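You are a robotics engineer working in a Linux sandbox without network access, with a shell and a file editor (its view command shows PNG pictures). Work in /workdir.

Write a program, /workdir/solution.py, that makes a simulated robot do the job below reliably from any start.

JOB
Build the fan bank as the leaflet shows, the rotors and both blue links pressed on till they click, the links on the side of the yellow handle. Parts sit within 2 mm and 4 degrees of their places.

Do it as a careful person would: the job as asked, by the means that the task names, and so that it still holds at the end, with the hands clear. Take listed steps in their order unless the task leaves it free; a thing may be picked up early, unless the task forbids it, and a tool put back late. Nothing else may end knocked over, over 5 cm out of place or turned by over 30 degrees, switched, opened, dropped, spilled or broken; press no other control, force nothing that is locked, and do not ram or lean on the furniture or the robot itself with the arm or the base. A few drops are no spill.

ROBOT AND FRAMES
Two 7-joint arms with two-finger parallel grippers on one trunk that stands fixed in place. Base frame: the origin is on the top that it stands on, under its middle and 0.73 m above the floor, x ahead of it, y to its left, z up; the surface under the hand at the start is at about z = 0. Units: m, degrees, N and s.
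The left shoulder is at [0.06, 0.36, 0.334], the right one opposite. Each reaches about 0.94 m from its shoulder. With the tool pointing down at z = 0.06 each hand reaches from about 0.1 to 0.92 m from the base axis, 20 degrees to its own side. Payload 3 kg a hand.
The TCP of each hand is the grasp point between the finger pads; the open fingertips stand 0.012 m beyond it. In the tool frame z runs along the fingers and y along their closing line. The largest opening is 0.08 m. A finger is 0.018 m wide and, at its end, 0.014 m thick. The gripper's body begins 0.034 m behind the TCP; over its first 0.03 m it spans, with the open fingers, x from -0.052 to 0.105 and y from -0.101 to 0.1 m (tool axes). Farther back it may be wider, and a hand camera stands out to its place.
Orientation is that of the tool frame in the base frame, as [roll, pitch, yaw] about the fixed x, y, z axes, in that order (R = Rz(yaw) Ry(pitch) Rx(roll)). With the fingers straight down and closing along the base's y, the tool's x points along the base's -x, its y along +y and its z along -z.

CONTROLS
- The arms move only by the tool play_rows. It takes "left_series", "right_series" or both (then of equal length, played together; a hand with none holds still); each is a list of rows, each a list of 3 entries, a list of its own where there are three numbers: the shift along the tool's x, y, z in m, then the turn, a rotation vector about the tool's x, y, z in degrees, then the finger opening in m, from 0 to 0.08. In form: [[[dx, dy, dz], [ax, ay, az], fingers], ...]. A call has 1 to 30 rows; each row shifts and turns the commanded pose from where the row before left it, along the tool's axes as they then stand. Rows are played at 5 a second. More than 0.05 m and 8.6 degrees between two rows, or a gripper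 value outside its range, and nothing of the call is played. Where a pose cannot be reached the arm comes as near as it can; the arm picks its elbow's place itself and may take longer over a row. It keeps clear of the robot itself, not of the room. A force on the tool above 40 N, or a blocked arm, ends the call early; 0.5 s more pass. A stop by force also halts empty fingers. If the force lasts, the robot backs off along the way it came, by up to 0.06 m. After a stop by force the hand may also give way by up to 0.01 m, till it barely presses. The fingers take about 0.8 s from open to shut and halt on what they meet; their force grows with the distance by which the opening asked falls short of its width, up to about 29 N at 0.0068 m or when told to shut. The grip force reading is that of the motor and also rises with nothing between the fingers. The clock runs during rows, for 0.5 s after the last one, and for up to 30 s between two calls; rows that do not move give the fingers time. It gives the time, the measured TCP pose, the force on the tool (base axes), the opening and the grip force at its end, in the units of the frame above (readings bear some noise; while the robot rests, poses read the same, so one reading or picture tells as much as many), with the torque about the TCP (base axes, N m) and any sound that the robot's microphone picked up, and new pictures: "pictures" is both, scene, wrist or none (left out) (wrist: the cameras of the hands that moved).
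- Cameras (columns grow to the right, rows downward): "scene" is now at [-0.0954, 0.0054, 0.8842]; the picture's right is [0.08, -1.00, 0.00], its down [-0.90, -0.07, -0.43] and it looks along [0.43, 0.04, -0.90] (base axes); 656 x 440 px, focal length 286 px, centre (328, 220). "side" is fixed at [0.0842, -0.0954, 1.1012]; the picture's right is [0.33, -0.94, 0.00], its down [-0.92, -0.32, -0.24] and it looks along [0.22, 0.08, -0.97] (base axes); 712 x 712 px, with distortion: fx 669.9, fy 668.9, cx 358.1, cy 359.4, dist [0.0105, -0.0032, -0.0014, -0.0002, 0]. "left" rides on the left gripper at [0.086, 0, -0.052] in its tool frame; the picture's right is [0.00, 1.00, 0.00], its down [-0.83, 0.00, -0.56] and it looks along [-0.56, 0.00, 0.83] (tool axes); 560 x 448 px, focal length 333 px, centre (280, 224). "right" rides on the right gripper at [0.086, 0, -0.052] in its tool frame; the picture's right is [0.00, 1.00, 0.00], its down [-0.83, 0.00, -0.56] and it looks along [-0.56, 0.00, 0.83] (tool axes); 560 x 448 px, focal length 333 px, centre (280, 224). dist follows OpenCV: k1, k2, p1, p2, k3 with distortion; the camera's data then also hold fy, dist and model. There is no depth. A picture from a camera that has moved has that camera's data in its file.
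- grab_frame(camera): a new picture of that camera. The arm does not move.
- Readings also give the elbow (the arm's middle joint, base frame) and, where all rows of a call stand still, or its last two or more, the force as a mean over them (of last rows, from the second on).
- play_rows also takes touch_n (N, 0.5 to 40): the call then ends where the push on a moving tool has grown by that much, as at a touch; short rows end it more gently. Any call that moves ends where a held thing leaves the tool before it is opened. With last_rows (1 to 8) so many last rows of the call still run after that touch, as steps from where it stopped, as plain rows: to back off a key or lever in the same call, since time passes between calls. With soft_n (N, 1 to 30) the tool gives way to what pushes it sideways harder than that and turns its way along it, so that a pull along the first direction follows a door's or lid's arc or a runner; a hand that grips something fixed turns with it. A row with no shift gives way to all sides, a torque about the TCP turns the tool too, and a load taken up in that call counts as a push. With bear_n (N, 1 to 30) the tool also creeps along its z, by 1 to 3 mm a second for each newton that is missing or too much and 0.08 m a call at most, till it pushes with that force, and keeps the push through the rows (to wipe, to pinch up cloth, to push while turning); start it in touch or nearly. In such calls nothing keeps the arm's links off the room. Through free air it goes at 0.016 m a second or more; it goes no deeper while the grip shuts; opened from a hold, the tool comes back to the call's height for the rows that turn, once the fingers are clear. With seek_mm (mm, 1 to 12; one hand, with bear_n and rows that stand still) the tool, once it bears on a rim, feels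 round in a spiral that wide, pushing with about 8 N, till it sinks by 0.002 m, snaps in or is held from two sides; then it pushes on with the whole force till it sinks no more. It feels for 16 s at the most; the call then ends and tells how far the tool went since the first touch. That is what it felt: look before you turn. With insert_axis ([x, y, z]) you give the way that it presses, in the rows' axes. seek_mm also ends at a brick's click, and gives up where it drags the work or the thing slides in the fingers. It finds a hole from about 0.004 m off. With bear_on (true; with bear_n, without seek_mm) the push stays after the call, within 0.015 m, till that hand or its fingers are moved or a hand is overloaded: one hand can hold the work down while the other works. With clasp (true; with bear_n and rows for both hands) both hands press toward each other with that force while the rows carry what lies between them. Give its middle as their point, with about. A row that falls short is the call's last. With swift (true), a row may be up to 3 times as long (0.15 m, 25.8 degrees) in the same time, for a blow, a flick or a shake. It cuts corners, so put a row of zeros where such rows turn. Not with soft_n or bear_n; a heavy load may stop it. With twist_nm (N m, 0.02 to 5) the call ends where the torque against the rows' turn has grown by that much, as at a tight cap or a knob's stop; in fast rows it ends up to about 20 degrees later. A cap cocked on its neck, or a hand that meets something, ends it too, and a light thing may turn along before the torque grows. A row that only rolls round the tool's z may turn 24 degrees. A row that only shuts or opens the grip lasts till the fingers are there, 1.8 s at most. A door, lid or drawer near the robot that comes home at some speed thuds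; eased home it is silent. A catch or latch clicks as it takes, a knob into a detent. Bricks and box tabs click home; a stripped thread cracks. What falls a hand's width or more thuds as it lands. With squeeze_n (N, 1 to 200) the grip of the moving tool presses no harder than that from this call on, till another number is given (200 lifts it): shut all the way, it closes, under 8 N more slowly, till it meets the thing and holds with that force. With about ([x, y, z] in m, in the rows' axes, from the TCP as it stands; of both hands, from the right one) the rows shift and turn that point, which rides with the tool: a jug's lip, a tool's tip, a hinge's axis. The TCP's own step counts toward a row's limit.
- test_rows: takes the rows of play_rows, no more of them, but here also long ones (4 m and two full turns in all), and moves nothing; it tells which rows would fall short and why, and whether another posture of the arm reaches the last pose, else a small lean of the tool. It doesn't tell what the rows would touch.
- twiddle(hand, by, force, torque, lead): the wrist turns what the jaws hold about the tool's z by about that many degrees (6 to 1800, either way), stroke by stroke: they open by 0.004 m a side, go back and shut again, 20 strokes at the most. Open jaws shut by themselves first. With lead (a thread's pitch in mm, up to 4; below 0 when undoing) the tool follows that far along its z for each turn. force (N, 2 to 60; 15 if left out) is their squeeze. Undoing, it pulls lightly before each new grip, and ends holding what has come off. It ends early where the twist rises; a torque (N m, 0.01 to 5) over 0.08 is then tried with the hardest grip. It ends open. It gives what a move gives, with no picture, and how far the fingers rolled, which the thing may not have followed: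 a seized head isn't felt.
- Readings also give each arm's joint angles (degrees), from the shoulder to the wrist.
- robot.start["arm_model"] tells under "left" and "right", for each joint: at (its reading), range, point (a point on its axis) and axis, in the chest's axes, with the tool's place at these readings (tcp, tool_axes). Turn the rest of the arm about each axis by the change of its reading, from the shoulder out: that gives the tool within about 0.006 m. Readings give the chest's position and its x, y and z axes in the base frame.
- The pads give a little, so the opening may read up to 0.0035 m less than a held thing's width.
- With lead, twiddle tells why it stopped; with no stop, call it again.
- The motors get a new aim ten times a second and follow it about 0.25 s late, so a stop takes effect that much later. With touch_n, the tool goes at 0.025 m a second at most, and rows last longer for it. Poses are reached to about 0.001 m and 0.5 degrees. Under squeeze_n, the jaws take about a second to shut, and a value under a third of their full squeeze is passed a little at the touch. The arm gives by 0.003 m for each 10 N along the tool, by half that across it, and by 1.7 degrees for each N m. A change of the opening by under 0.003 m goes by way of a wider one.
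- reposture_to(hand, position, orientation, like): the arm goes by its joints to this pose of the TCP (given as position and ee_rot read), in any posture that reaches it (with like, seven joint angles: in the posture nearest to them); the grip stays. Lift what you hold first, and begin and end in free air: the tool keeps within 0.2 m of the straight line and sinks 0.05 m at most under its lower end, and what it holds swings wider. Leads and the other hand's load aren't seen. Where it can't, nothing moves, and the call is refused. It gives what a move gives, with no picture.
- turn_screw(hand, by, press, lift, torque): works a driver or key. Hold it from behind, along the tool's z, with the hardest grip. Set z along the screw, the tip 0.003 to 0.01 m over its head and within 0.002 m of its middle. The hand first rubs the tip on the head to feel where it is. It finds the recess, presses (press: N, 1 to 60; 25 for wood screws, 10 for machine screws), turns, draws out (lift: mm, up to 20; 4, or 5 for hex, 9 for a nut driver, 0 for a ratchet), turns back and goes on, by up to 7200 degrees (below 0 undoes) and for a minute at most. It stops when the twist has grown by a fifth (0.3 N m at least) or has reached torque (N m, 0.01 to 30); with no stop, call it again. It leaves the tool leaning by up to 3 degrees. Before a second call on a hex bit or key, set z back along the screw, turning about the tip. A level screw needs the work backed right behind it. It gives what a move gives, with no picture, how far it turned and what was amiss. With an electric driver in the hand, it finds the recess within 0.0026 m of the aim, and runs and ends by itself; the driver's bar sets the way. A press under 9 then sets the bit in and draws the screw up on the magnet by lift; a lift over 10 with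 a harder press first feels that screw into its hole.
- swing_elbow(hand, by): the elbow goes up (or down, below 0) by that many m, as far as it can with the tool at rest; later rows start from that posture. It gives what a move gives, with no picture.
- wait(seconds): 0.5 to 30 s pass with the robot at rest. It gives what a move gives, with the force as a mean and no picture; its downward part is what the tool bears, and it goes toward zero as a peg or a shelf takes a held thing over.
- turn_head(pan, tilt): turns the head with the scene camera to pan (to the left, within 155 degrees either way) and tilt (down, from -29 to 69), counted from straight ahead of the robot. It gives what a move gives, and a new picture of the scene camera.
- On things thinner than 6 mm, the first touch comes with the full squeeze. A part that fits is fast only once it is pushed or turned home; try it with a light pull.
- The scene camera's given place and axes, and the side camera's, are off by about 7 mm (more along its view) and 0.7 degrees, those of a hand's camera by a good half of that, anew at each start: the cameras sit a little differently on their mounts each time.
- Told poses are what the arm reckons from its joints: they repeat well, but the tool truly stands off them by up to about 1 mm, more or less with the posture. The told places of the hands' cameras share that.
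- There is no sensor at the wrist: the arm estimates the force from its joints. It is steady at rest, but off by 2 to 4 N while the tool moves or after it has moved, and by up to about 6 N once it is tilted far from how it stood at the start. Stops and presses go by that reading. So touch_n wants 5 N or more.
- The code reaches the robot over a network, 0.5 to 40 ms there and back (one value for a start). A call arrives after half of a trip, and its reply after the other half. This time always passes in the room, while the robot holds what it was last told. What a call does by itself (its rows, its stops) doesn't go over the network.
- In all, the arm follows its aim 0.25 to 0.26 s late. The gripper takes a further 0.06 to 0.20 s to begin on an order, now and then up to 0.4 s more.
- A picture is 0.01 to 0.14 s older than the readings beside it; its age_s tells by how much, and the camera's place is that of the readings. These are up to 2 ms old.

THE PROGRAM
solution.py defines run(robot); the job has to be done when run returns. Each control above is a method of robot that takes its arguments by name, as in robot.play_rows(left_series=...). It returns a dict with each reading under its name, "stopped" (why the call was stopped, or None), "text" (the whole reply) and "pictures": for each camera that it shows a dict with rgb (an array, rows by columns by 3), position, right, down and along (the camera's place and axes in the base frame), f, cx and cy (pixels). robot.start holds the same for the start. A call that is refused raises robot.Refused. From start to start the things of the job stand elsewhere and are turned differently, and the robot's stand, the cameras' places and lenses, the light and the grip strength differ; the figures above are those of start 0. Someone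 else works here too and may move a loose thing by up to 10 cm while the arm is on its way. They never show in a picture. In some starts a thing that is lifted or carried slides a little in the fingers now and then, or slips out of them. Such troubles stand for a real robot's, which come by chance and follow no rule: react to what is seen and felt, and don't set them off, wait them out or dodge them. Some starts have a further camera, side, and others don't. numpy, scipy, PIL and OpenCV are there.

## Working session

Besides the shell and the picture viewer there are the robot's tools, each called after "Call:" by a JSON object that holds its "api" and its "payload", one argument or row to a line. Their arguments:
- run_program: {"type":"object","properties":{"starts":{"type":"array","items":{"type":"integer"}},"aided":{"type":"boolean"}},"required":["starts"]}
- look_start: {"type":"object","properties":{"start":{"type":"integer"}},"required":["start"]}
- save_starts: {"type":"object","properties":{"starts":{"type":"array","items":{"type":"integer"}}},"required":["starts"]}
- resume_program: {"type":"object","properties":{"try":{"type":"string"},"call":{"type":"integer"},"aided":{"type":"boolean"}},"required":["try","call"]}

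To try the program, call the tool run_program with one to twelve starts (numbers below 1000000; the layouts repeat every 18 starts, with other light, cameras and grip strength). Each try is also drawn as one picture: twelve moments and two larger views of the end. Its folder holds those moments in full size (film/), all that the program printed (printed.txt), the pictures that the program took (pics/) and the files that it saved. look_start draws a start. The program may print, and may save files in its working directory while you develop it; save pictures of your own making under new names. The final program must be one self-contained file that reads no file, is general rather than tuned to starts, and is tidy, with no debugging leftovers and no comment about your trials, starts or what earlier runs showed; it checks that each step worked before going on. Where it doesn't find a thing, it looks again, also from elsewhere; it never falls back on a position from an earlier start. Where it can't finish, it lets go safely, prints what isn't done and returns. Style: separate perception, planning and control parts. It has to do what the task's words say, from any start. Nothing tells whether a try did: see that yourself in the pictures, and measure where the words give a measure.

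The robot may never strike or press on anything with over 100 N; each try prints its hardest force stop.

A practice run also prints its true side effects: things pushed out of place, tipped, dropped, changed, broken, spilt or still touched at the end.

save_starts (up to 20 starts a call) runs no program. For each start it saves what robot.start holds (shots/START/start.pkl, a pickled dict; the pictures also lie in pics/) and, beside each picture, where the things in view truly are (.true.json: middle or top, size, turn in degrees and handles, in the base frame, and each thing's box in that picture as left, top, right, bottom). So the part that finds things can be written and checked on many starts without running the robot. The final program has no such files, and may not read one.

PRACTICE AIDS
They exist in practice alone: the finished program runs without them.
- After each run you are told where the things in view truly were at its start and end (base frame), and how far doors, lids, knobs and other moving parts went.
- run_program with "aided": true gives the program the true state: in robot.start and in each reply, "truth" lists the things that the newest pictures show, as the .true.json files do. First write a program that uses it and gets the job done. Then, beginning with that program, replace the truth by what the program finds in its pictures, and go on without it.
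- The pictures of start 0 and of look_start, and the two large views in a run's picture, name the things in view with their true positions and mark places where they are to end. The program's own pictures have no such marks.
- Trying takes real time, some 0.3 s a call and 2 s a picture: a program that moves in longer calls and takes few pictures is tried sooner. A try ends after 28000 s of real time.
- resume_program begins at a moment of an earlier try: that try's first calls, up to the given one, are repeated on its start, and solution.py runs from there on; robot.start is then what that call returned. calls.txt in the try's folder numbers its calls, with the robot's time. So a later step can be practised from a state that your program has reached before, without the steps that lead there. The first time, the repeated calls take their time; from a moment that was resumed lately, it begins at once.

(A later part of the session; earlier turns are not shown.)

```bash
cd /workdir; cat dev/p8_job.py
```

```text
# ======================================================================================
# Control: looking over the bench
# ======================================================================================

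START_HEIGHT = 0.42
UNSEEN = Box((200, 1500), (-1500, 1500), (-500, 320))      # where things may stand before they have been seen
HEAD_TURNS = ((0, 62), (-20, 62), (20, 62), (0, 50))

# The tool's yaws and leans to choose from and the distance, for each look at the pins.
PIN_LOOKS = (((0,), (25,), 0.23), ((-60, -75, -90, -105), (0, 12), 0.2), ((150, 165, 180, 195, 210), (0, 12), 0.2),
             ((60, 75, 90, 105), (0, 12), 0.2), ((0,), (0,), 0.19),
             ((-30, -45), (12, 25), 0.21), ((30, 45), (12, 25), 0.21))

# Points in the board's frame over which the table is searched, in mm.
SEARCH_POINTS = ((80, -300), (-120, -300), (-30, 0), (-120, 300), (80, 300), (0, 480), (-270, 150), (-270, -150),
                 (0, -480), (100, 0), (260, 350), (260, -350), (-280, 450), (-280, -450))


class Unfinished(Exception):
    """The job cannot go on."""


class Station:
    """Both arms at the bench: one works while the other is parked."""

    def __init__(self, robot):
        self.rig = Rig(robot)
        self.arms = left, right = Arm(self.rig, "left"), Arm(self.rig, "right")
        left.planner, right.planner = Planner(left.chain, right.chain), Planner(right.chain, left.chain)
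        self.arm, self.bench = right, None

    def biases(self, change=0.3):
        return {arm: change * (arm is not self.arm) for arm in self.arms}

    def use(self, arm):
        if arm is not self.arm:
            self.arm.travel(PARKED)
            self.arm = arm
        return arm

    def prepare(self):
        """Find the bench, calibrate both hand cameras on the carrier's pins and find the parts."""
        for arm in self.arms:
            arm.glide(arm.pose.raised(START_HEIGHT - arm.height), stride=0.03)
        for arm, other in (self.arms, self.arms[::-1]):
            arm.planner.set_room([UNSEEN], other.joints)
            arm.travel(PARKED)
        self.find_bench()
        for arm, y in zip(self.arms[::-1], (-0.3, 0.3)):
            self.calibrate(self.use(arm))
            self.look_over(self.bench.board((-0.02, y, 0)), 0.42)
        self.look_over(self.bench.board((0.02, 0, 0)), 0.38)

    def find_bench(self):
        for pan, tilt in HEAD_TURNS:
            self.bench = find_bench(View(self.rig.picture("scene")))
            if self.bench:
                return self.note_room()
            self.rig.call("turn_head", pan=pan, tilt=tilt)
        raise Unfinished("the work board and the leaflet are not to be seen")

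    def note_room(self):
        for arm in self.arms:
            arm.planner.set_room(self.bench.large_things())

    def calibrate(self, arm):
        bench, sightings = self.bench, []
        for yaws, leans, distance in PIN_LOOKS:
            options = [(*arm.planner.outlook(bench.carrier((0, y, 0)), distance, arm.hand, arm.joints, yaws, leans), y)
                       for y in (0, -0.05, 0.05)]
            cost, q, _ = min(options, key=lambda option: option[0] + 3 * abs(option[2]))
            if cost < 1.3 and len(sightings) < 5:
                try:
                    arm.travel(q)
                except Trouble as trouble:
                    print(trouble)
                view = arm.look()
                pose = find_pins(view, bench.carrier)
                sightings += [(view, pose)] if pose else []
        if len(sightings) < 2:
            raise Unfinished("the carrier's pins are not to be seen")
        correction, carrier = calibrate(sightings, bench.carrier)
        arm.mount = arm.mount @ correction
        bench.note_carrier(carrier)
        bench.board = bench.carrier @ CARRIER_ON_BOARD.inv()
        self.note_room()

    def view_of(self, point, distance, leans=(17, 34)):
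        """A picture of the point from about that distance, by the arm that gets there best."""
        yaws = np.array(ALL_ROUND) + self.arm.planner.random.uniform(-15, 15)
        options = [(*arm.planner.outlook(point, distance, arm.hand, arm.joints, yaws, leans), arm, bias)
                   for arm, bias in self.biases(0.6).items()]
        _, q, arm, _ = min(options, key=lambda option: option[0] + option[3])
        if q is not None:
            try:
                self.use(arm).travel(q)
            except Trouble as trouble:
                print(trouble)
        return self.arm.look()

    def look_over(self, point, distance, kinds=KINDS, leans=(17, 34)):
        take_stock(self.view_of(point, distance, leans), self.bench, kinds)

    def search(self, kind):
        """Look over the table, stretch by stretch, till a loose part of that kind turns up."""
        for distance, point in itertools.product((0.33, 0.24), SEARCH_POINTS):
            self.look_over(self.bench.board(np.array([*point, 0]) * MM), distance, [kind])
            if self.bench.loose_of(kind):
                return
        raise Unfinished(f"no loose {kind.name} is to be found")


# ======================================================================================
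# Control: the job
# ======================================================================================

MOST_MOVES, MOST_TROUBLES = 50, 20
NEAR = 3.5 * MM                  # how far over first contact the last look is taken
WEAK_HOLD = 3.5 * MM             # a part that has slid so far in the fingers may tip at a touch
WIDE_DOUBT, NARROW_DOUBT = spread(3, 1, 0.3, 0.7), spread(0.6, 0.4, 0.1, 0.2)

# For each look for the carrier: how far a loaded hand draws back toward its camera's side and rises, in m, and by
# how many degrees it leans to lift the camera.
STEPS_BACK = ((0.07, 0.02, 30), (0.1, 0.02, 0), (0.0, 0.12, 0), (0.1, 0.1, 20), (-0.08, 0.1, 0))

# The place along the carrier and the distance, in m, for each look at the fitted parts.
CHECK_LOOKS = ((0, 0.22), (-0.06, 0.17), (0.06, 0.17))


class Job(Station):
    """Fits the parts in the leaflet's order, one move at a time."""

    def __init__(self, robot):
        super().__init__(robot)
        self.failed = []             # tool poses at which a grip did not work

    def work(self):
        self.prepare()
        troubles = 0
        for _ in range(MOST_MOVES):
            kind = next((kind for kind in KINDS if self.bench.open_seats(kind)), None)
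            if kind is None and self.inspect():
                return
            try:
                if kind:
                    self.move(self.next_part(kind))
            except Trouble as trouble:
                print(trouble)
                troubles += 1
                if troubles == MOST_TROUBLES:
                    break
                self.recover(trouble.place)
        raise Unfinished("too many moves went wrong")

    def next_part(self, kind):
        """The loose part of that kind to go on with. A link is seen from near first, to tell how it lies."""
        bench = self.bench
        if not bench.loose_of(kind):
            self.search(kind)
        part = min(bench.loose_of(kind), key=lambda part: urgency(bench, part, self.arm.pose, self.failed))
        if kind is LINK:
            self.look_over(part.pose.p, 0.15, [LINK], leans=(34, 25, 17))
            near = [link for link in bench.loose_of(LINK) if link.pose.gap_to(part.pose)[0] < 0.04]
            if not near:
                raise Trouble("the link is not where it was seen", part.pose.p)
            part = min(near, key=lambda link: link.pose.gap_to(part.pose)[0])
        return part

    def move(self, part):
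        """Take a part and bring it to its goal or, failing that, back to where it lay for a new grip."""
        plan = self.approach(part)
        self.take(part, plan.grip)
        if part.kind.clicks and is_started(self.bench, part):
            goal = min(plan.goals, key=lambda goal: goal.pose.gap_to(part.pose)[1])
            self.arm.tighten()
            self.press(goal.pose @ plan.grip.tool, part.kind)
            return self.release(goal, plan.grip)
        goals, hold = plan.goals, self.arm.load.pose
        for attempt in range(5):
            if attempt == 3:
                self.failed.append(part.pose @ plan.grip.tool)
            if attempt == 3 or (attempt and hold.gap_to(self.arm.load.pose)[0] > WEAK_HOLD):
                goals = [Goal("spot", part.pose, Pose(), 0.0)]
            try:
                goal = self.put(goals, plan.grip)
            except Trouble as trouble:
                if self.arm.load is None:
                    raise
                print(trouble)
            else:
                return self.release(goal, plan.grip)
        raise Trouble(f"the {part.kind.name} has nowhere to go")

    def approach(self, part):
        """Hover over a part, planning anew while it is found to lie otherwise than thought."""
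        for _ in range(4):
            plan = plan_move(self.biases(), self.bench, part, self.failed)
            if plan.arm is None:
                self.failed.append(part.pose)
                raise Trouble(f"there is no way to take the {part.kind.name}", part.pose.p)
            arm = self.use(plan.arm)
            arm.set_fingers(plan.grip.opening)
            arm.travel(plan.posture)
            if self.remeasure(part, plan.grip, measure) < 5 * MM:
                return plan
        raise Trouble(f"the {part.kind.name} does not keep its place")

    def remeasure(self, part, grip, gauge):
        """Bring a part's pose up to date with a new picture; tells by how much it has changed."""
        view = self.arm.look()
        pose = part.pose if is_hidden(view, part, self.bench) else gauge(view, part, self.bench)
        if pose is None:
            self.bench.loose.remove(part)
            self.failed.append(part.pose @ grip.tool)
            raise Trouble(f"the {part.kind.name} is not where it was seen", part.pose.p)
        change, part.pose = part.shift_to(pose), pose
        return change

    def take(self, part, grip):
        arm = self.arm
        low = part.pose @ grip.tool
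        over = part.pose(part.kind.points())[:, 2].max() - low(finger_points(grip.opening))[:, 2].min() + NEAR
        arm.settle(arm.hand.hover(low))
        blocked = arm.sink(low.p[2] + over, stride=5 * MM) > 2 * MM
        if not blocked:
            if self.remeasure(part, grip, follow) > 5 * MM:
                raise Trouble(f"the {part.kind.name} has moved")
            low = part.pose @ grip.tool
            arm.settle(low.raised(over))
            blocked = arm.sink(low.p[2]) > 2 * MM
        if blocked or not arm.grasp(part, grip):
            self.failed.append(low)
            arm.set_fingers(grip.opening)
            raise Trouble(f"the fingers did not get hold of the {part.kind.name}")
        self.bench.loose.remove(part)

    def put(self, goals, grip):
        """Bring the load to the best of the goals and set it down there; gives that goal."""
        arm, load = self.arm, self.arm.load
        goal = self.carry(goals, grip)
        low, over = goal.pose @ load.pose.inv(), goal.entry + NEAR
        arm.settle(arm.hand.hover(low))
        early = arm.sink(low.p[2] + over, stride=5 * MM)
        if early > 2 * MM:
            if goal.place == "spot" and early < 10 * MM:
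                return goal
            raise Trouble(f"something is in the way of the {load.kind.name}")
        if goal.place == "seat":
            arm.tighten()
        self.sight(goal, NARROW_DOUBT)
        low = goal.pose @ load.pose.inv()
        arm.settle(low.raised(over))
        if goal.place == "seat":
            self.press(low, load.kind)
        elif arm.sink(low.p[2] - 2 * MM, stride=1.5 * MM) > 5 * MM and goal.place == "stand":
            raise Trouble("the link did not go into the stand")
        return goal

    def carry(self, goals, grip):
        """Lift the load, choose a goal for it as it is held, hover over that goal and measure it."""
        arm, bench = self.arm, self.bench
        arm.rise()
        self.look_past_load()
        for goal in goals:
            if goal.place == "seat":
                goal.frame = bench.carrier
        held = Grip(arm.load.pose.inv(), grip.width, grip.opening, 0.0)
        _, goal, q = choose_goal(arm.planner, bench, arm.load, held, goals, arm.joints)
        if goal is None:
            raise Trouble(f"there is no way to set the {arm.load.kind.name} down")
        arm.travel(q)
        if not self.sight(goal, WIDE_DOUBT) and goal.place == "seat":
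            planned, goal.frame = goal.frame, self.seek_carrier()
            if planned.gap_to(goal.frame)[0] > 8 * MM:
                raise Trouble("the carrier has moved")
            arm.travel(q)
        return goal

    def look_past_load(self):
        """Measure how the load is held; gives the same picture, with the load as a thing in the way."""
        arm, load = self.arm, self.arm.load
        view = arm.look()
        hold = measure_hold(view.blocked_by(blockers_of(*self.bench.fitted_parts())), arm.pose, load)
        load.pose = hold or load.pose
        return view.blocked_by(blockers_of(Part(load.kind, arm.pose @ load.pose)))

    def sight(self, goal, doubt):
        """Measure the load and its goal in one picture; tells whether the goal was seen."""
        view, frame = self.look_past_load(), None
        if goal.place == "seat":
            frame = measure_carrier(view, self.bench.fitted, goal.frame, doubt)
            self.bench.note_carrier(frame or goal.frame)
        elif goal.place == "stand":
            frame = measure_stand(view, goal.frame, doubt)
        goal.frame = frame or goal.frame
        return frame is not None

    def seek_carrier(self):
        """Draw the hand back till the carrier shows beside its load; gives the carrier's pose."""
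        arm, bench, hover = self.arm, self.bench, self.arm.pose
        for back, up, lean in STEPS_BACK:
            tool = (hover @ Pose(R=turn(Y, lean))).shifted(back * unit(hover.R[:, 0] * [1, 1, 0]) + up * Z)
            _, q = arm.planner.perch(arm.hand.hover(tool), arm.hand, arm.joints)
            if q is not None:
                arm.travel(q)
                carrier = find_carrier(self.look_past_load(), bench.fitted, bench.carrier)
                if carrier:
                    bench.note_carrier(carrier)
                    return carrier
        raise Trouble("the carrier is not to be seen")

    def press(self, low, kind):
        """Push the load down to the tool pose low, harder each time, till it is home."""
        arm, clicks = self.arm, self.rig.clicks
        for force in (TOUCH, 14.0, 22.0):
            arm.sink(low.p[2] - 3 * MM - GIVE * force, force, stride=1.5 * MM)
            left = arm.height - low.p[2]
            if self.rig.clicks > clicks if kind.clicks else left < 1.5 * MM:
                return
            if left > 0.6 * kind.entry:
                break
        if left > 1.0 * MM:
            raise Trouble(f"the {kind.name} stopped {left / MM:.0f} mm over its seat")

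    def release(self, goal, grip):
        """Let the load go, rise and see whether it stays at its goal."""
        arm, bench = self.arm, self.bench
        part = Part(arm.load.kind, arm.pose @ arm.load.pose)
        key = part.kind, goal.index
        arm.let_go(grip.opening)
        arm.rise()
        if goal.place != "seat":
            bench.loose.append(part)
        elif is_seated(arm.look(), bench, *key, goal.frame) or not self.unconfirmed([key]):
            bench.fitted.append(key)
            bench.loose = [other for other in bench.loose if bench.open_seats(other.kind)]
        else:
            bench.loose.append(part)
            raise Trouble(f"the {part.kind.name} does not sit right", part.pose.p)

    def unconfirmed(self, keys):
        """Those of the seats in which no part is seen to sit, after looks from up to three places."""
        bench = self.bench
        for y, distance in CHECK_LOOKS:
            if keys:
                view = self.view_of(bench.carrier((0, y, 0.028)), distance, leans=(34, 17))
                carrier = find_carrier(view, bench.fitted, bench.carrier) or bench.carrier
                bench.note_carrier(carrier)
                keys = [key for key in keys if not is_seated(view, bench, *key, carrier)]
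        return keys

    def inspect(self):
        """See from above whether all is still in its seat; what is not counts as loose again."""
        bench = self.bench
        doubtful = self.unconfirmed([key for key in bench.fitted if key[0] is not FILTER])
        if doubtful:
            bench.fitted = [key for key in bench.fitted if key not in doubtful]
            self.look_over(bench.carrier.p, 0.3)
        return not doubtful

    def recover(self, place):
        """Empty the hand gently, lift it and look at the stretch of table where the trouble was."""
        place = self.arm.pose.p if place is None else place
        self.empty_hand()
        self.look_over(place * [1, 1, 0], 0.3)

    def empty_hand(self):
        arm = self.arm
        with contextlib.suppress(Trouble):
            if arm.load:
                arm.sink(0.0, stride=5 * MM)
        arm.let_go(min(arm.opening or arm.width + 0.01, 0.08))
        arm.rise()

    def finish(self):
        """Leave both hands empty and parked, and tell what is not done."""
        if self.bench:
            self.empty_hand()
            with contextlib.suppress(Trouble):
                self.arm.travel(PARKED)
        for kind in KINDS:
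            missing = len(self.bench.open_seats(kind) if self.bench else kind.seats)
            if missing:
                print(f"Not done: {missing} of {len(kind.seats)} {kind.name} not fitted.")


def run(robot):
    job = Job(robot)
    try:
        job.work()
        print("The fan bank is built.")
    except Exception as reason:
        print(f"Stopping: {reason}.")
    job.finish()
```

```bash
cd /workdir; cat dev/p5_arm.py dev/p7_control.py
```

```text
# ======================================================================================
# Planning: the arm's kinematics and shape
# ======================================================================================

def angle_about(axis, u, v):
    """The angle about the axis that takes u to v."""
    return np.arctan2(dot(np.cross(u, v), axis), dot(u, v) - dot(u, axis) * dot(v, axis))


def angles_for_dot(axis, u, v, value):
    """Both angles by which u turns about the axis till its dot product with v is value (nan if none)."""
    along = dot(u, axis) * dot(v, axis)
    a, b = dot(u, v) - along, dot(np.cross(axis, u), v)
    with np.errstate(invalid="ignore", divide="ignore"):
        half = np.arccos((value - along) / np.hypot(a, b))
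    return np.arctan2(b, a) + half, np.arctan2(b, a) - half


# Balls that cover each link: (joint at whose point it is measured, x, y, z, radius) in mm, with the arm
# upright at zero readings, x ahead and y toward the other arm.
LINK_BALLS = [
    [(1, 0, 0, -160, 66), (1, 0, -15, -100, 66), (1, 0, -25, 0, 66), (1, 0, -75, 0, 62)],
    [(1, 0, 25, 0, 66), (1, 0, 75, 0, 62), (1, 0, 25, 90, 66), (1, 0, 0, 160, 64)],
    [(2, 0, 0, -90, 64), (2, 40, 30, -45, 62), (3, 0, 60, 0, 60), (3, 0, 20, 0, 60)],
    [(3, 0, -20, 0, 60), (3, 0, -60, 0, 60), (3, -45, -30, 45, 62), (3, -82, 0, 95, 64)],
    [(4, 0, 0, -220, 64), (4, 0, 45, -170, 55), (4, 0, 80, -120, 45), (4, 0, 88, -65, 46), (4, 0, 75, 0, 58)],
    [(4, 0, 0, 0, 56), (4, -45, 0, 0, 56), (4, -88, 0, -40, 52), (4, -88, 0, 20, 54)],
    [(6, 0, 0, -30, 54), (6, 0, 62, -35, 30), (6, 0, -62, -35, 30), (6, -55, 0, -28, 18)],
]


class Chain:
    """Forward and closed-form inverse kinematics of one arm, and the balls that cover it."""

    def __init__(self, model, chest):
        self.at, self.range = np.radians(model["at"]), np.radians(model["range"])
        self.point = chest(model["point"])
        self.axis = unit(np.array(model["axis"]) @ chest.R.T)
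        self.tool = chest @ Pose(model["tcp"], Rotation.from_matrix(np.array(model["tool_axes"]).T).as_matrix())
        upright = self.frames(np.zeros((1, 7)))
        joints = [R[0] @ p + t[0] for p, (R, t) in zip(self.point, upright)]
        inward = np.array([1, -np.sign(joints[0][1]), 1]) * MM
        self.balls = [(np.array([joints[b[0]] + inward * b[1:4] for b in link]) - t[0]) @ R[0]
                      for link, (R, t) in zip(LINK_BALLS, upright)]
        self.radii = np.array([b[4] for link in LINK_BALLS for b in link]) * MM
        self.link_of = np.array([k for k, link in enumerate(LINK_BALLS) for _ in link])

    def frames(self, q):
        """For each link, the rotations and shifts that take it from the model's posture to the postures q."""
        R, t, out = np.eye(3), np.zeros(3), []
        for k in range(7):
            step = spin(self.axis[k], q[:, k] - self.at[k])
            t = t + apply(R, self.point[k] - step @ self.point[k])
            R = R @ step
            out.append((R, t))
        return out

    def tool_of(self, frames):
        R, t = frames[-1]
        return R @ self.tool.p + t, R @ self.tool.R

    def balls_of(self, frames):
        return np.concatenate([b @ R.transpose(0, 2, 1) + t[:, None] for b, (R, t) in zip(self.balls, frames)], 1)

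    def pose(self, q):
        p, R = self.tool_of(self.frames(q[None]))
        return Pose(p[0], R[0])

    def jacobian(self, frames):
        tcp, _ = self.tool_of(frames)
        axes = np.stack([R @ a for a, (R, _) in zip(self.axis, frames)], 1)
        points = np.stack([R @ p + t for p, (R, t) in zip(self.point, frames)], 1)
        return np.concatenate([np.cross(axes, tcp[:, None] - points), axes], 2).transpose(0, 2, 1)

    def track(self, q, pose):
        """Follow a nearby pose with the least motion of the joints; gives postures, their frames and misses."""
        for _ in range(3):
            frames = self.frames(q)
            p, R = self.tool_of(frames)
            error = np.c_[pose.p - p, 0.5 * np.cross(R, pose.R, axis=-2).sum(-1)]
            if np.abs(error).max() < 1e-4:
                break
            J = self.jacobian(frames)
            pull = np.linalg.solve(J @ J.transpose(0, 2, 1) + 1e-5 * np.eye(6), error[..., None])
            q = q + np.clip((J.transpose(0, 2, 1) @ pull)[..., 0], -0.4, 0.4)
        return q, frames, np.linalg.norm(error, axis=1)

    def margins(self, q):
        """How far each joint is from its nearer end, in degrees."""
        return np.degrees(np.minimum(q - self.range[:, 0], self.range[:, 1] - q))

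    def postures(self, pose, step=3.0):
        """The postures that reach the pose, for readings of the last joint that many degrees apart."""
        a, P = self.axis, self.point
        d7 = np.arange(*self.range[6], np.radians(step)) - self.at[6]
        G7 = pose.R @ self.tool.R.T
        G6 = G7 @ spin(a[6], -d7)
        wrist = pose.p + G7 @ (P[6] - self.tool.p) + G6 @ (P[5] - P[6]) - P[1]
        fore, upper = P[5] - P[3], P[1] - P[3]
        wrist_in_6 = apply(G6.transpose(0, 2, 1), wrist)
        found = []
        for d4 in angles_for_dot(a[3], fore, upper, (fore @ fore + upper @ upper - dot(wrist, wrist)) / 2):
            R4 = spin(a[3], d4)
            wrist_in_4 = apply(R4.transpose(0, 2, 1), R4 @ fore - upper)
            for d6 in angles_for_dot(a[5], wrist_in_6, a[4], wrist_in_4 @ a[4]):
                R6 = spin(a[5], d6)
                d5 = angle_about(a[4], apply(R6, wrist_in_6), wrist_in_4)
                G3 = G6 @ (R4 @ spin(a[4], d5) @ R6).transpose(0, 2, 1)
                for d2 in angles_for_dot(a[1], a[2], a[0], G3 @ a[2] @ a[0]):
                    R2 = spin(a[1], d2)
                    d1 = angle_about(a[0], R2 @ a[2], G3 @ a[2])
                    R3 = (spin(a[0], d1) @ R2).transpose(0, 2, 1) @ G3
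                    found.append(np.stack([d1, d2, angle_about(a[2], a[1], R3 @ a[1]), d4, d5, d6, d7], 1))
        middle = self.range.mean(1)
        q = wrap(np.concatenate(found) + self.at - middle, 2 * np.pi) + middle
        q = q[np.isfinite(q).all(1)]
        return q[self.margins(q).min(1) > 0]
# ======================================================================================
# Control: the arms
# ======================================================================================

TOUCH = 7.0                      # N; the lightest push that the arm's own estimate tells from free motion
GIVE = 0.3 * MM                  # by how much the arm gives for each newton
FIRM = 200.0                     # N; asks for all the squeeze that the fingers have


class Trouble(Exception):
    """A step did not work; the bench has to be looked at afresh, at the given place or else under the hand."""

    def __init__(self, what, place=None):
        super().__init__(what)
        self.place = place


class Rig:
    """The robot's controls, with its latest readings."""

    def __init__(self, robot):
        self.robot, self.readings = robot, dict(robot.start)
        self.clicks = 0

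    def call(self, control, **arguments):
        try:
            reply = getattr(self.robot, control)(**arguments)
        except self.robot.Refused as refusal:
            return {"stopped": f"refused: {refusal}", "text": ""}
        self.readings.update(reply)
        self.clicks += any(line.startswith("heard") and ("snap" in line or "click" in line)
                           for line in reply["text"].splitlines())
        return reply

    def picture(self, camera):
        return self.call("grab_frame", camera=camera)["pictures"][camera]


class Arm:
    """One arm: its moves, its fingers and its camera."""

    def __init__(self, rig, side):
        self.rig, self.side = rig, side
        chest = Pose(rig.readings["chest position"], np.array(rig.readings["chest axes"]).T)
        self.chain = Chain(rig.readings["arm_model"][side], chest)
        self.planner = None
        self.opening = min(self.width, 0.08)
        self.mount = None            # the camera's pose in the tool's frame
        self.load = None             # the part in the fingers, with its pose in the tool's frame

    def reading(self, name):
        return self.rig.readings[f"{self.side}_{name}"]

    @property
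    def pose(self):
        R = Rotation.from_euler("xyz", self.reading("ee_rot"), degrees=True).as_matrix()
        return Pose(self.reading("position"), R)

    @property
    def height(self):
        return self.reading("position")[2]

    @property
    def joints(self):
        return np.radians(self.reading("joint angles"))

    @property
    def width(self):
        return self.reading("width")

    @property
    def hand(self):
        if self.load is None:
            return Hand(self.opening)
        return Hand(self.width, self.load.pose(self.load.kind.points()))

    def look(self):
        picture = self.rig.picture(self.side)
        self.mount = self.mount or self.pose.inv() @ told_camera(picture)
        return View(picture, self.pose @ self.mount, finger_blockers(self.pose, self.width))

    def play(self, rows, **options):
        """Play the rows; tells whether they ran to their end."""
        reply = self.rig.call("play_rows", **{f"{self.side}_series": rows}, **options)
        self.check_load()
        return not reply["stopped"] and "out of reach" not in reply["text"]

    def check_load(self):
        if self.load and self.width < 4 * MM:
            name, self.load = self.load.kind.name, None
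            raise Trouble(f"the {name} slipped out of the fingers")

    def rest(self, rows=1, **options):
        return self.play([[[0, 0, 0], [0, 0, 0], self.opening]] * rows, **options)

    def set_fingers(self, opening):
        if opening != self.opening:
            self.opening = opening
            self.rest(2, squeeze_n=FIRM)

    def grasp(self, part, grip):
        """Shut the fingers on a part, which centres it; tells whether what they meet is as wide as it should be."""
        self.opening = 0.0
        if not self.rest(2, squeeze_n=part.kind.squeeze):
            self.glide(self.pose.raised(1.0 * MM))
            self.rest(2)
        if grip.least < self.width < grip.width + 1.5 * MM:
            hold = self.pose.inv() @ part.pose
            self.load = Part(part.kind, hold.shifted(-hold(grip.tool.p)[1] * Y))
        return self.load is not None

    def tighten(self):
        if self.load.kind.squeeze < FIRM:
            self.rest(2, squeeze_n=FIRM)

    def let_go(self, opening):
        self.load = None
        self.set_fingers(opening)

    def glide(self, target, stride=0.015, **options):
        """Move the tool along a straight line; tells whether it got there."""
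        R, step = self.pose.R, self.pose.step_to(target)
        distance, angle = self.pose.gap_to(target)
        count = int(np.clip(np.ceil(max(distance / stride, angle / 5)), 1, 30))
        twist, rows = R.T @ step[3:] / count, []
        for _ in range(count):
            rows.append([(R.T @ step[:3] / count).tolist(), np.degrees(twist).tolist(), self.opening])
            R = R @ Rotation.from_rotvec(twist).as_matrix()
        return self.play(rows, **options)

    def settle(self, target):
        """Bring the tool to a nearby pose in free air, correcting till the readings agree."""
        for _ in range(3):
            distance, angle = self.pose.gap_to(target)
            if (distance < 0.4 * MM and angle < 0.25) or not self.glide(target):
                break
        if self.pose.gap_to(target)[0] > 2 * MM:
            self.planner.shunned.append(self.joints)
            raise Trouble(f"the {self.side} hand was held up")

    def sink(self, height, force=TOUCH, stride=2.5 * MM):
        """Feel straight down to that height; tells how far over it the tool has come to rest.

        The force estimate also jumps in free air, so a touch counts only where a second push gets no farther.
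        """
        for _ in range(4):
            before = self.height
            if self.glide(self.pose.raised(height - before), stride, touch_n=force) or before - self.height < MM:
                break
        return self.height - height

    def rise(self):
        """Lift the hand straight up till it is over everything on the bench."""
        high = self.hand.hover(self.pose)
        if high.p[2] - self.height > 3 * MM:
            self.glide(high, stride=0.01)

    def travel(self, goal):
        """Go through free air to the posture goal; with a load in short stages, and low and straight if possible."""
        self.rise()
        way = self.load and self.planner.beeline(self.joints, goal, self.hand)
        way = way or self.planner.route(self.joints, goal, self.hand)
        if way is None:
            self.planner.shunned.append(goal)
            raise Trouble(f"the {self.side} arm has no free way")
        for end in way:
            start = self.joints
            places, _ = self.chain.tool_of(self.chain.frames(np.linspace(start, end, 12)))
            length = np.linalg.norm(np.diff(places, axis=0), axis=1).sum()
            count = int(max(np.degrees(np.abs(end - start).max()) / 50, length / STAGE if self.load else 0) + 0.99)
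            for q in np.linspace(start, end, count + 1)[1:]:
                self.swing(q)
        self.rest()

    def swing(self, q):
        tool = self.chain.pose(q)
        reply = self.rig.call("reposture_to", hand=self.side, position=tool.p.tolist(), like=np.degrees(q).tolist(),
                              orientation=Rotation.from_matrix(tool.R).as_euler("xyz", degrees=True).tolist())
        if reply["stopped"]:
            self.rest(3)
            self.planner.shunned.append(q)
            raise Trouble(f"the {self.side} arm did not get through: {reply['stopped']}")
        self.check_load()
```

```bash
cd /workdir; cat dev/dbg.py dev/stress.py dev/d_link.py dev/d_rest.py dev/env.py dev/tools.py dev/mont.py
```

```text
import pickle,time
np.set_printoptions(precision=2,suppress=True,linewidth=200)
def ps(p): return 'None' if p is None else '%s %s'%((p.p*1000).round(1),Rotation.from_matrix(p.R).as_euler('xyz',degrees=True).round(1))
class D: n=0; job=None; share=0; calls=0
LOG=open('log.txt','w'); _print=print
def log(*a): _print('[%d %.0fs]'%(D.calls,D.job.rig.readings['clock'] if D.job else 0),*a,file=LOG,flush=True)
def print(*a): _print('[%d]'%D.calls,*a); _print(*a,file=LOG,flush=True)
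def hook(owner,name,after=None,before=None):
    g=globals(); f=g[name] if owner is None else getattr(owner,name)
    def w(*a,**k):
        if before: before(*a,**k)
        r=f(*a,**k)
        if after: after(r,*a,**k)
        return r
    if owner is None: g[name]=w
    else: setattr(owner,name,w)
def _call(r,rig,control,**k):
    D.calls+=1
    t=[l for l in r['text'].splitlines() if l.startswith(('heard','stopped','refused')) or 'out of reach' in l]
    if r.get('stopped') and not t: t=[r['stopped']]
    t=[l for l in t if 'as much as was asked' not in l]
    if t: log('   !',control,' | '.join(t)[:230])
    if 'truth' in r and r['truth']: D.truth=r['truth']
hook(Rig,'call',_call)
def pp(p): return None if p is None else (p.p,p.R)
def _look(v,arm):
    D.n+=1; b=D.job.bench
    pickle.dump(dict(rgb=v.rgb,position=v.camera.p,right=v.camera.R[:,0],down=v.camera.R[:,1],along=v.camera.R[:,2],f=v.focal[0],cx=v.centre[0]+.5,cy=v.centre[1]+.5,
        tool=pp(arm.pose),w=arm.width,mount=pp(arm.mount),side=arm.side,load=arm.load and (KINDS.index(arm.load.kind),pp(arm.load.pose)),q=arm.joints,
        board=pp(b.board),carrier=pp(b.carrier),leaf=pp(b.leaflet_on_board),loose=[(KINDS.index(p.kind),pp(p.pose)) for p in b.loose],fitted=[(KINDS.index(k),i) for k,i in b.fitted],
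        truth=arm.rig.readings.get('truth')),open('v%03d.pkl'%D.n,'wb'))
hook(Arm,'look',_look)
hook(Job,'__init__',lambda r,j,robot: setattr(D,'job',j))
def _fit(r,*a,**k): D.share=r.share
hook(None,'fit_model',_fit); hook(None,'best_fit',_fit); hook(None,'refine',_fit)
def near_truth(kind,pose):
    T=[t for t in D.job.rig.readings.get('truth') or [] if kind.name.split()[-1] in t['name']]
    if not T or pose is None: return ''
    t=min(T,key=lambda t:np.linalg.norm(pose.p-t['centre'])); return '  TRUE %s y%s t%s'%(np.array(t['centre'])*1000,t.get('yaw'),t.get('tilt'))
def dp(a,b): return 'None' if b is None else 'd%s %s'%((a.step_to(b)[:3]*1000).round(1),np.degrees(a.step_to(b)[3:]).round(1))
hook(None,'measure',lambda r,v,p,b,*a: log('  v%d measure'%D.n,p.kind.name,ps(r),dp(p.pose,r),'%.2f'%D.share,near_truth(p.kind,r)))
hook(None,'follow',lambda r,v,p,b: log('  v%d follow'%D.n,p.kind.name,ps(r),dp(p.pose,r),'%.2f'%D.share,near_truth(p.kind,r)))
hook(None,'measure_hold',lambda r,v,t,l: log('  v%d hold'%D.n,dp(l.pose,r),'%.2f'%Fit(v,LOOKS[l.kind].held,t@(r or l.pose)@LOOKS[l.kind].pivot,NEAR_SLACK).share))
hook(None,'measure_carrier',lambda r,v,b,g,d: log('  v%d carrier'%D.n,dp(g,r),'%.2f'%D.share))
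hook(None,'find_carrier',lambda r,v,b,g: log('  v%d FIND carrier'%D.n,dp(g,r),'%.2f'%D.share))
hook(None,'measure_stand',lambda r,v,g,d: log('  v%d stand'%D.n,dp(g,r),'%.2f'%D.share))
hook(None,'calibrate',lambda r,s,c: log('calib',len(s),'mount',ps(r[0]),'carrier',ps(r[1])))
hook(None,'take_stock',lambda r,v,b,k: log('v%d stock'%D.n,' '.join('%s(%d,%d,%d/t%d)'%(p.kind.name.split()[-1][0].upper(),*(p.pose.p*1000),p.pose.tilt) for p in b.loose)))
def _plan(m,arms,b,part,failed=()):
    if m.arm: t=part.pose@m.grip.tool; log('PLAN',part.kind.name,ps(part.pose),m.arm.side,'cost %.1f lean %d open %d'%(m.cost,np.degrees(np.arcsin(t.R[2,0])),m.grip.opening*1000),m.goals[0].place,np.degrees(m.posture).round().astype(int))
hook(None,'plan_move',_plan)
hook(Arm,'sink',lambda r,a,h,force=7,stride=0: log('    sink to %.1f F%d left %.1f'%(h*1000,force,r*1000),'F',np.array(a.reading('wrist_force'))))
hook(Arm,'grasp',lambda r,a,p,w: log('    grasp',r,'%.1f'%(a.width*1000),a.reading('grip_force')))
hook(Job,'press',lambda r,j,low,k: log('    pressed',k.name,'left %.1f'%((j.arm.height-low.p[2])*1000),dp(low,j.arm.pose)))
hook(None,'is_seated',lambda r,v,b,k,i,c: log('  SEATED' if r else '  NOT SEATED',k.name,i))

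T0=time.time()
hook(Job,'finish',lambda r,j: log('REAL %.0fs cpu %.0fs'%(time.time()-T0,time.process_time())))

_work=Job.work
def _w(j):
    try: return _work(j)
    except Exception:
        import traceback; log(traceback.format_exc()); raise
Job.work=_w
MOST_MOVES,MOST_TROUBLES=200,80
class S: left=dict(DROPS); rng=None; streak=0
def _target(job,kind,goals):
    r,b=S.rng,job.bench; here=job.arm.pose(job.arm.load.pose.p)
    if kind is LINK:
        zone=r.choice(['gap','gap','ribs','rail','bank','bank','rim','edge'])
        xy={'gap':(r.uniform(142,170),r.uniform(-260,-120)),'ribs':(r.uniform(92,118),r.uniform(-262,-178)),
            'rail':(r.uniform(30,120),r.uniform(-95,-75)),'bank':(r.uniform(-105,-15),r.uniform(-140,60)),
            'rim':(r.choice([r.uniform(-128,-105),r.uniform(-15,5)]),r.uniform(-160,60)),
            'edge':[(r.uniform(142,160),r.uniform(-400,-270)),(r.uniform(-160,-142),r.uniform(-350,-100)),(r.uniform(-100,140),r.uniform(-420,-402))][r.integers(3)]}[zone]
        return zone,b.board(np.array([*xy,0])*MM)
    t=1-r.random()**1.7
    return 'path %.2f'%t,here+t*(goals[0].pose.p-here)+r.normal(size=3)*0.004
_carry=Job.carry
def carry(job,goals,grip):
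    arm=job.arm; kind=arm.load.kind; S.streak=0
    S.rng=S.rng or np.random.default_rng(int(abs(job.bench.carrier.p[:2].sum())*1e9))
    done=len(kind.seats)-len(job.bench.open_seats(kind))
    if S.left[kind]>DROPS[kind]*(len(kind.seats)-1-done)/len(kind.seats) and goals[0].place!='spot' and (kind is not LINK or goals[0].place=='seat' or S.rng.random()<0.7):
        arm.rise()
        for k in range(60):
            if k%12==0: zone,p=_target(job,kind,goals)
            yaw=S.rng.uniform(-1,1)*(15+15*(k%12))
            if kind is not LINK and k%12<3 and zone[5:]>'0.5':
                yaw=min((wrap((g.pose@arm.load.pose.inv()).yaw-arm.pose.yaw) for g in goals),key=abs)*float(zone[5:])
            tool=Pose(arm.pose.p,turn(Z,yaw)@arm.pose.R); tool=tool.shifted((p-tool(arm.load.pose.p))*[1,1,0])
            c,q=arm.planner.perch(arm.hand.hover(tool),arm.hand,arm.joints)
            if c<6: break
        if q is not None:
            arm.travel(q); S.left[kind]-=1
            log('DROP',kind.name,zone,ps(job.bench.board.inv()@arm.pose@arm.load.pose))
            arm.let_go(arm.width+0.008)
            raise Trouble('dropped on purpose')
    return _carry(job,goals,grip)
Job.carry=carry
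_recover=Job.recover
def recover(job,place):
    S.streak+=1
    if S.streak>6: raise Unfinished('stuck')
    _recover(job,place)
    log('   TRUTH',[(t['name'].split()[-1],(np.array(t['centre'])*1000).round().astype(int).tolist(),t.get('tilt')) for t in job.rig.readings.get('truth') or [] if t['name'].split()[-1]==next((k for k in KINDS if job.bench.open_seats(k)),LINK).name.split()[-1]])
Job.recover=recover
_next=Job.next_part
def next_part(job,kind):
    if kind is LINK and not DROPS[LINK]: raise Unfinished('enough')
    return _next(job,kind)
Job.next_part=next_part
SEARCH_POINTS=SEARCH_POINTS[:10]
DROPS={FILTER:0,HOUSING:0,ROTOR:0,LINK:6}
DROPS={FILTER:2,HOUSING:5,ROTOR:5,LINK:0}
for f in ('p1_base','p2_parts','p3_edges','p4_find','p5_arm','p6_plan','tools'): exec(open(f'/workdir/dev/{f}.py').read())
import pickle,glob,os,json,time,sys
np.set_printoptions(precision=2,suppress=True,linewidth=170)
def draw(view,outlines,pose,sc=2,box=None,im=None):
    im=cv2.resize(view.rgb[...,::-1],None,fx=sc,fy=sc,interpolation=cv2.INTER_CUBIC) if im is None else im[::-1,::-1].copy()
    m=Matches(view,outlines,pose,2); px=view.project(pose(m.points)); h=Fit(view,outlines,pose).support>0.4
    for p,ok in zip(px,h):
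        q=(p+0.5)*sc-0.5
        cv2.circle(im,(int(q[0]*16),int(q[1]*16)),14,(0,255,0) if ok else (0,0,255),-1,cv2.LINE_AA,4)
    if box is not None and len(px):
        c=(px.min(0)+px.max(0))/2*sc; w,h=box
        im=cv2.getRectSubPix(im,(w,h),(float(c[0]),float(c[1])))
    return im[::-1,::-1].copy()
def grid(ims,cols,name='a'):
    H=max(i.shape[0] for i in ims);W=max(i.shape[1] for i in ims)
    ims=[cv2.copyMakeBorder(i,0,H-i.shape[0],0,W-i.shape[1],0) for i in ims]
    while len(ims)%cols: ims.append(np.zeros_like(ims[0]))
    cv2.imwrite('/workdir/v/'+name+'.png',np.vstack([np.hstack(ims[i:i+cols]) for i in range(0,len(ims),cols)]))
def load(f): return pickle.load(open(f,'rb'))
def ps(p): return 'None' if p is None else '%s %s'%((p.p*1000).round(1),Rotation.from_matrix(p.R).as_euler('xyz',degrees=True).round(1))
def dp(a,b): return 'None' if b is None else 'd%s %s'%((a.step_to(b)[:3]*1000).round(1),np.degrees(a.step_to(b)[3:]).round(1))
def truth(s):
    th={}
    for f in glob.glob(f'/workdir/shots/{s%18}/pics/*.true.json'):
        for t in json.load(open(f))['things']: th[(t['name'],tuple(t['centre']))]=t
    return list(th.values())
class Shot:
    def __init__(s,run,n,mount=None):
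        d=s.d=load('/workdir/runs/%s/v%03d.pkl'%(run,n)); s.tool=Pose(*d['tool']); s.w=d['w']; s.mount=mount or Pose(*d['mount'])
        s.view=View(d,s.tool@s.mount,finger_blockers(s.tool,s.w))
        s.bench=b=Bench(Pose(*d['board']),Pose(*d['leaf'])); b.loose=[Part(KINDS[k],Pose(*p)) for k,p in d['loose']]
        if 'carrier' in d: b.carrier=Pose(*d['carrier'])
        b.fitted=[(KINDS[k],i) for k,i in d['fitted']]
        s.load=d['load'] and Part(KINDS[d['load'][0]],Pose(*d['load'][1]))
import sys,pickle,cv2,numpy as np,os
# usage: mont.py out dir cols scale names...
out,d,cols,sc=sys.argv[1],sys.argv[2],int(sys.argv[3]),float(sys.argv[4])
ims=[]
for n in sys.argv[5:]:
    if n.endswith('.png'): im=cv2.imread(os.path.join(d,n))
    else: im=pickle.load(open(os.path.join(d,n+'.pkl'),'rb'))['rgb'][::-1,::-1,::-1].copy()
    im=cv2.resize(im,None,fx=sc,fy=sc,interpolation=cv2.INTER_CUBIC if sc>1 else cv2.INTER_AREA)
    cv2.putText(im,n,(5,20),0,0.6,(0,0,255),2); ims.append(im)
H=max(i.shape[0] for i in ims);W=max(i.shape[1] for i in ims)
ims=[cv2.copyMakeBorder(i,0,H-i.shape[0],0,W-i.shape[1],0) for i in ims]
while len(ims)%cols: ims.append(np.zeros_like(ims[0]))
cv2.imwrite('v/'+out+'.png',np.vstack([np.hstack(ims[i:i+cols]) for i in range(0,len(ims),cols)]))
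```

```bash
cd /workdir; for s in 500 501 502 503; do echo "=== $s"; grep -n -E "DROP|TRUTH|Trouble|trouble|TROUBLE" runs/021_start$s/log.txt | cut -c1-220 | tail -40; done
```

```text
=== 500
136:[335 406s]    TRUTH [('link', [339, -441, 19], 90), ('link', [496, -371, 19], 90)]
147:[356 434s]    TRUTH [('link', [456, -460, 24], 180), ('link', [496, -371, 19], 90)]
179:[452 564s] DROP link rail [107.8 -91.3  66.3] [ 89.6   0.1 175.3]
182:[457 569s]    TRUTH [('link', [472, -179, 19], 90), ('link', [496, -371, 19], 90)]
186:[465 585s]    TRUTH [('link', [472, -179, 19], 90), ('link', [496, -371, 19], 90)]
220:[572 729s] DROP link edge [ 111.  -406.3   68.9] [-0.1  0.2 90.1]
223:[576 732s]    TRUTH [('link', [472, -179, 19], 90), ('link', [439, -595, 5], 90)]
246:[641 824s]    TRUTH [('link', [472, -179, 19], 90), ('link', [381, -402, 24], 180)]
278:[729 955s] DROP link ribs [  96.6 -204.9   66.9] [ 90.   0. 176.]
281:[734 961s]    TRUTH [('link', [472, -179, 19], 90), ('link', [454, -315, 25], 90)]
330:[856 1114s]    TRUTH [('link', [472, -179, 19], 90), ('link', [259, -162, 50], 0)]
334:[862 1126s]    TRUTH [('link', [472, -179, 19], 90), ('link', [259, -162, 50], 0)]
338:[868 1140s]    TRUTH [('link', [472, -179, 19], 90), ('link', [259, -162, 50], 0)]
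342:[874 1152s]    TRUTH [('link', [472, -179, 19], 90), ('link', [259, -162, 50], 0)]
346:[880 1165s]    TRUTH [('link', [472, -179, 19], 90), ('link', [259, -162, 50], 0)]
350:[886 1178s]    TRUTH [('link', [472, -179, 19], 90), ('link', [259, -162, 50], 0)]
360:    raise Trouble(f"there is no way to take the {part.kind.name}", part.pose.p)
361:<run_path>.Trouble: there is no way to take the link
370:    self.recover(trouble.place)
=== 501
135:[338 392s] DROP link rail [ 66.2 -78.8  65.9] [90.1  0.  15.4]
138:[343 398s]    TRUTH [('link', [483, -328, 19], 90), ('link', [419, -83, 19], 90)]
146:[368 429s] DROP link rail [ 91.7 -74.8  66.6] [ 90.1   0.  165.8]
149:[373 434s]    TRUTH [('link', [483, -328, 19], 90), ('link', [453, -85, 19], 90)]
171:[432 503s] DROP link bank [-77.8  50.9  68.5] [  0.1   0.1 -91.9]
174:[436 507s]    TRUTH [('link', [483, -328, 19], 90), ('link', [281, 57, 41], 107)]
183:[458 534s]    TRUTH [('link', [437, -364, 19], 90), ('link', [281, 57, 41], 107)]
223:[551 633s]    TRUTH [('link', [259, -62, 50], 0), ('link', [281, 57, 41], 107)]
227:[557 641s]    TRUTH [('link', [259, -62, 50], 0), ('link', [281, 57, 41], 107)]
231:[563 648s]    TRUTH [('link', [259, -62, 50], 0), ('link', [281, 57, 41], 107)]
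235:[569 656s]    TRUTH [('link', [259, -62, 50], 0), ('link', [281, 57, 41], 107)]
239:[575 663s]    TRUTH [('link', [259, -62, 50], 0), ('link', [281, 57, 41], 107)]
243:[581 670s]    TRUTH [('link', [259, -62, 50], 0), ('link', [281, 57, 41], 107)]
253:    raise Trouble("the link is not where it was seen", part.pose.p)
254:<run_path>.Trouble: the link is not where it was seen
263:    self.recover(trouble.place)
=== 502
32:[123 152s]    TRUTH [('housing', [289, 214, 27], 0), ('housing', [325, 403, 25], 14), ('housing', [454, 250, 27], 0)]
76:[219 257s]    TRUTH [('housing', [300, -109, 35], 0), ('housing', [326, 368, 27], 0), ('housing', [300, -15, 35], 0)]
140:[346 399s]    TRUTH [('rotor', [300, -109, 36], 0), ('rotor', [300, -15, 36], 0), ('rotor', [377, -234, 24], 0)]
170:[414 492s]    TRUTH [('link', [527, -330, 10], 0), ('link', [402, -337, 19], 90)]
178:[438 523s] DROP link rim [  -3.7 -159.4   66.9] [ 89.8  -0.2 157.4]
181:[443 528s]    TRUTH [('link', [527, -330, 10], 0), ('link', [413, -175, 24], 180)]
201:[509 616s] DROP link gap [ 157.5 -179.2   65.9] [ 90.    0.1 -93.6]
204:[514 622s]    TRUTH [('link', [527, -330, 10], 0), ('link', [526, -201, 9], 47)]
208:[523 634s]    TRUTH [('link', [527, -330, 10], 0), ('link', [526, -201, 9], 47)]
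212:[531 643s]    TRUTH [('link', [527, -330, 10], 0), ('link', [526, -201, 9], 47)]
216:[539 653s]    TRUTH [('link', [527, -330, 10], 0), ('link', [526, -201, 9], 47)]
220:[547 662s]    TRUTH [('link', [527, -330, 10], 0), ('link', [526, -201, 9], 47)]
224:[554 671s]    TRUTH [('link', [527, -330, 10], 0), ('link', [526, -201, 9], 47)]
234:    raise Trouble("the link is not where it was seen", part.pose.p)
235:<run_path>.Trouble: the link is not where it was seen
244:    self.recover(trouble.place)
=== 503
32:[117 152s]    TRUTH [('housing', [285, 83, 29], 3), ('housing', [206, 284, 26], 15), ('housing', [458, 209, 27], 0)]
171:[441 565s] DROP link gap [ 153.7 -205.6   69.3] [  0.    0.1 134. ]
174:[445 569s]    TRUTH [('link', [555, -418, 10], 180), ('link', [406, -349, 19], 90)]
182:[468 600s] DROP link rim [-115.2  -82.3   66.9] [  89.9    0.1 -124.7]
185:[474 608s]    TRUTH [('link', [555, -418, 10], 180), ('link', [201, -149, 10], 45)]
194:[496 650s]    TRUTH [('link', [555, -418, 10], 180), ('link', [201, -149, 10], 45)]
207:[533 706s]    TRUTH [('link', [388, -405, 19], 90), ('link', [201, -149, 10], 45)]
227:[593 792s] DROP link bank [-44.3 -10.3  66.6] [ 89.8   0.1 176.8]
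230:[599 800s]    TRUTH [('link', [328, -129, 38], 103), ('link', [201, -149, 10], 45)]
234:[605 818s]    TRUTH [('link', [328, -129, 38], 103), ('link', [201, -149, 10], 45)]
238:[611 832s]    TRUTH [('link', [328, -129, 38], 103), ('link', [201, -149, 10], 45)]
256:[657 917s]    TRUTH [('link', [328, -129, 38], 103), ('link', [386, -410, 19], 90)]
268:[695 964s]    TRUTH [('link', [328, -129, 38], 103), ('link', [428, -375, 24], 180)]
332:[868 1199s]    TRUTH [('link', [328, -129, 37], 103), ('link', [259, -162, 50], 0)]
336:[874 1207s]    TRUTH [('link', [328, -129, 37], 103), ('link', [259, -162, 50], 0)]
340:[880 1214s]    TRUTH [('link', [328, -129, 37], 103), ('link', [259, -162, 50], 0)]
344:[886 1222s]    TRUTH [('link', [328, -129, 37], 103), ('link', [259, -162, 50], 0)]
348:[892 1229s]    TRUTH [('link', [328, -129, 37], 103), ('link', [259, -162, 50], 0)]
352:[898 1236s]    TRUTH [('link', [328, -129, 37], 103), ('link', [259, -162, 50], 0)]
362:    raise Trouble("the link is not where it was seen", part.pose.p)
363:<run_path>.Trouble: the link is not where it was seen
372:    self.recover(trouble.place)
```

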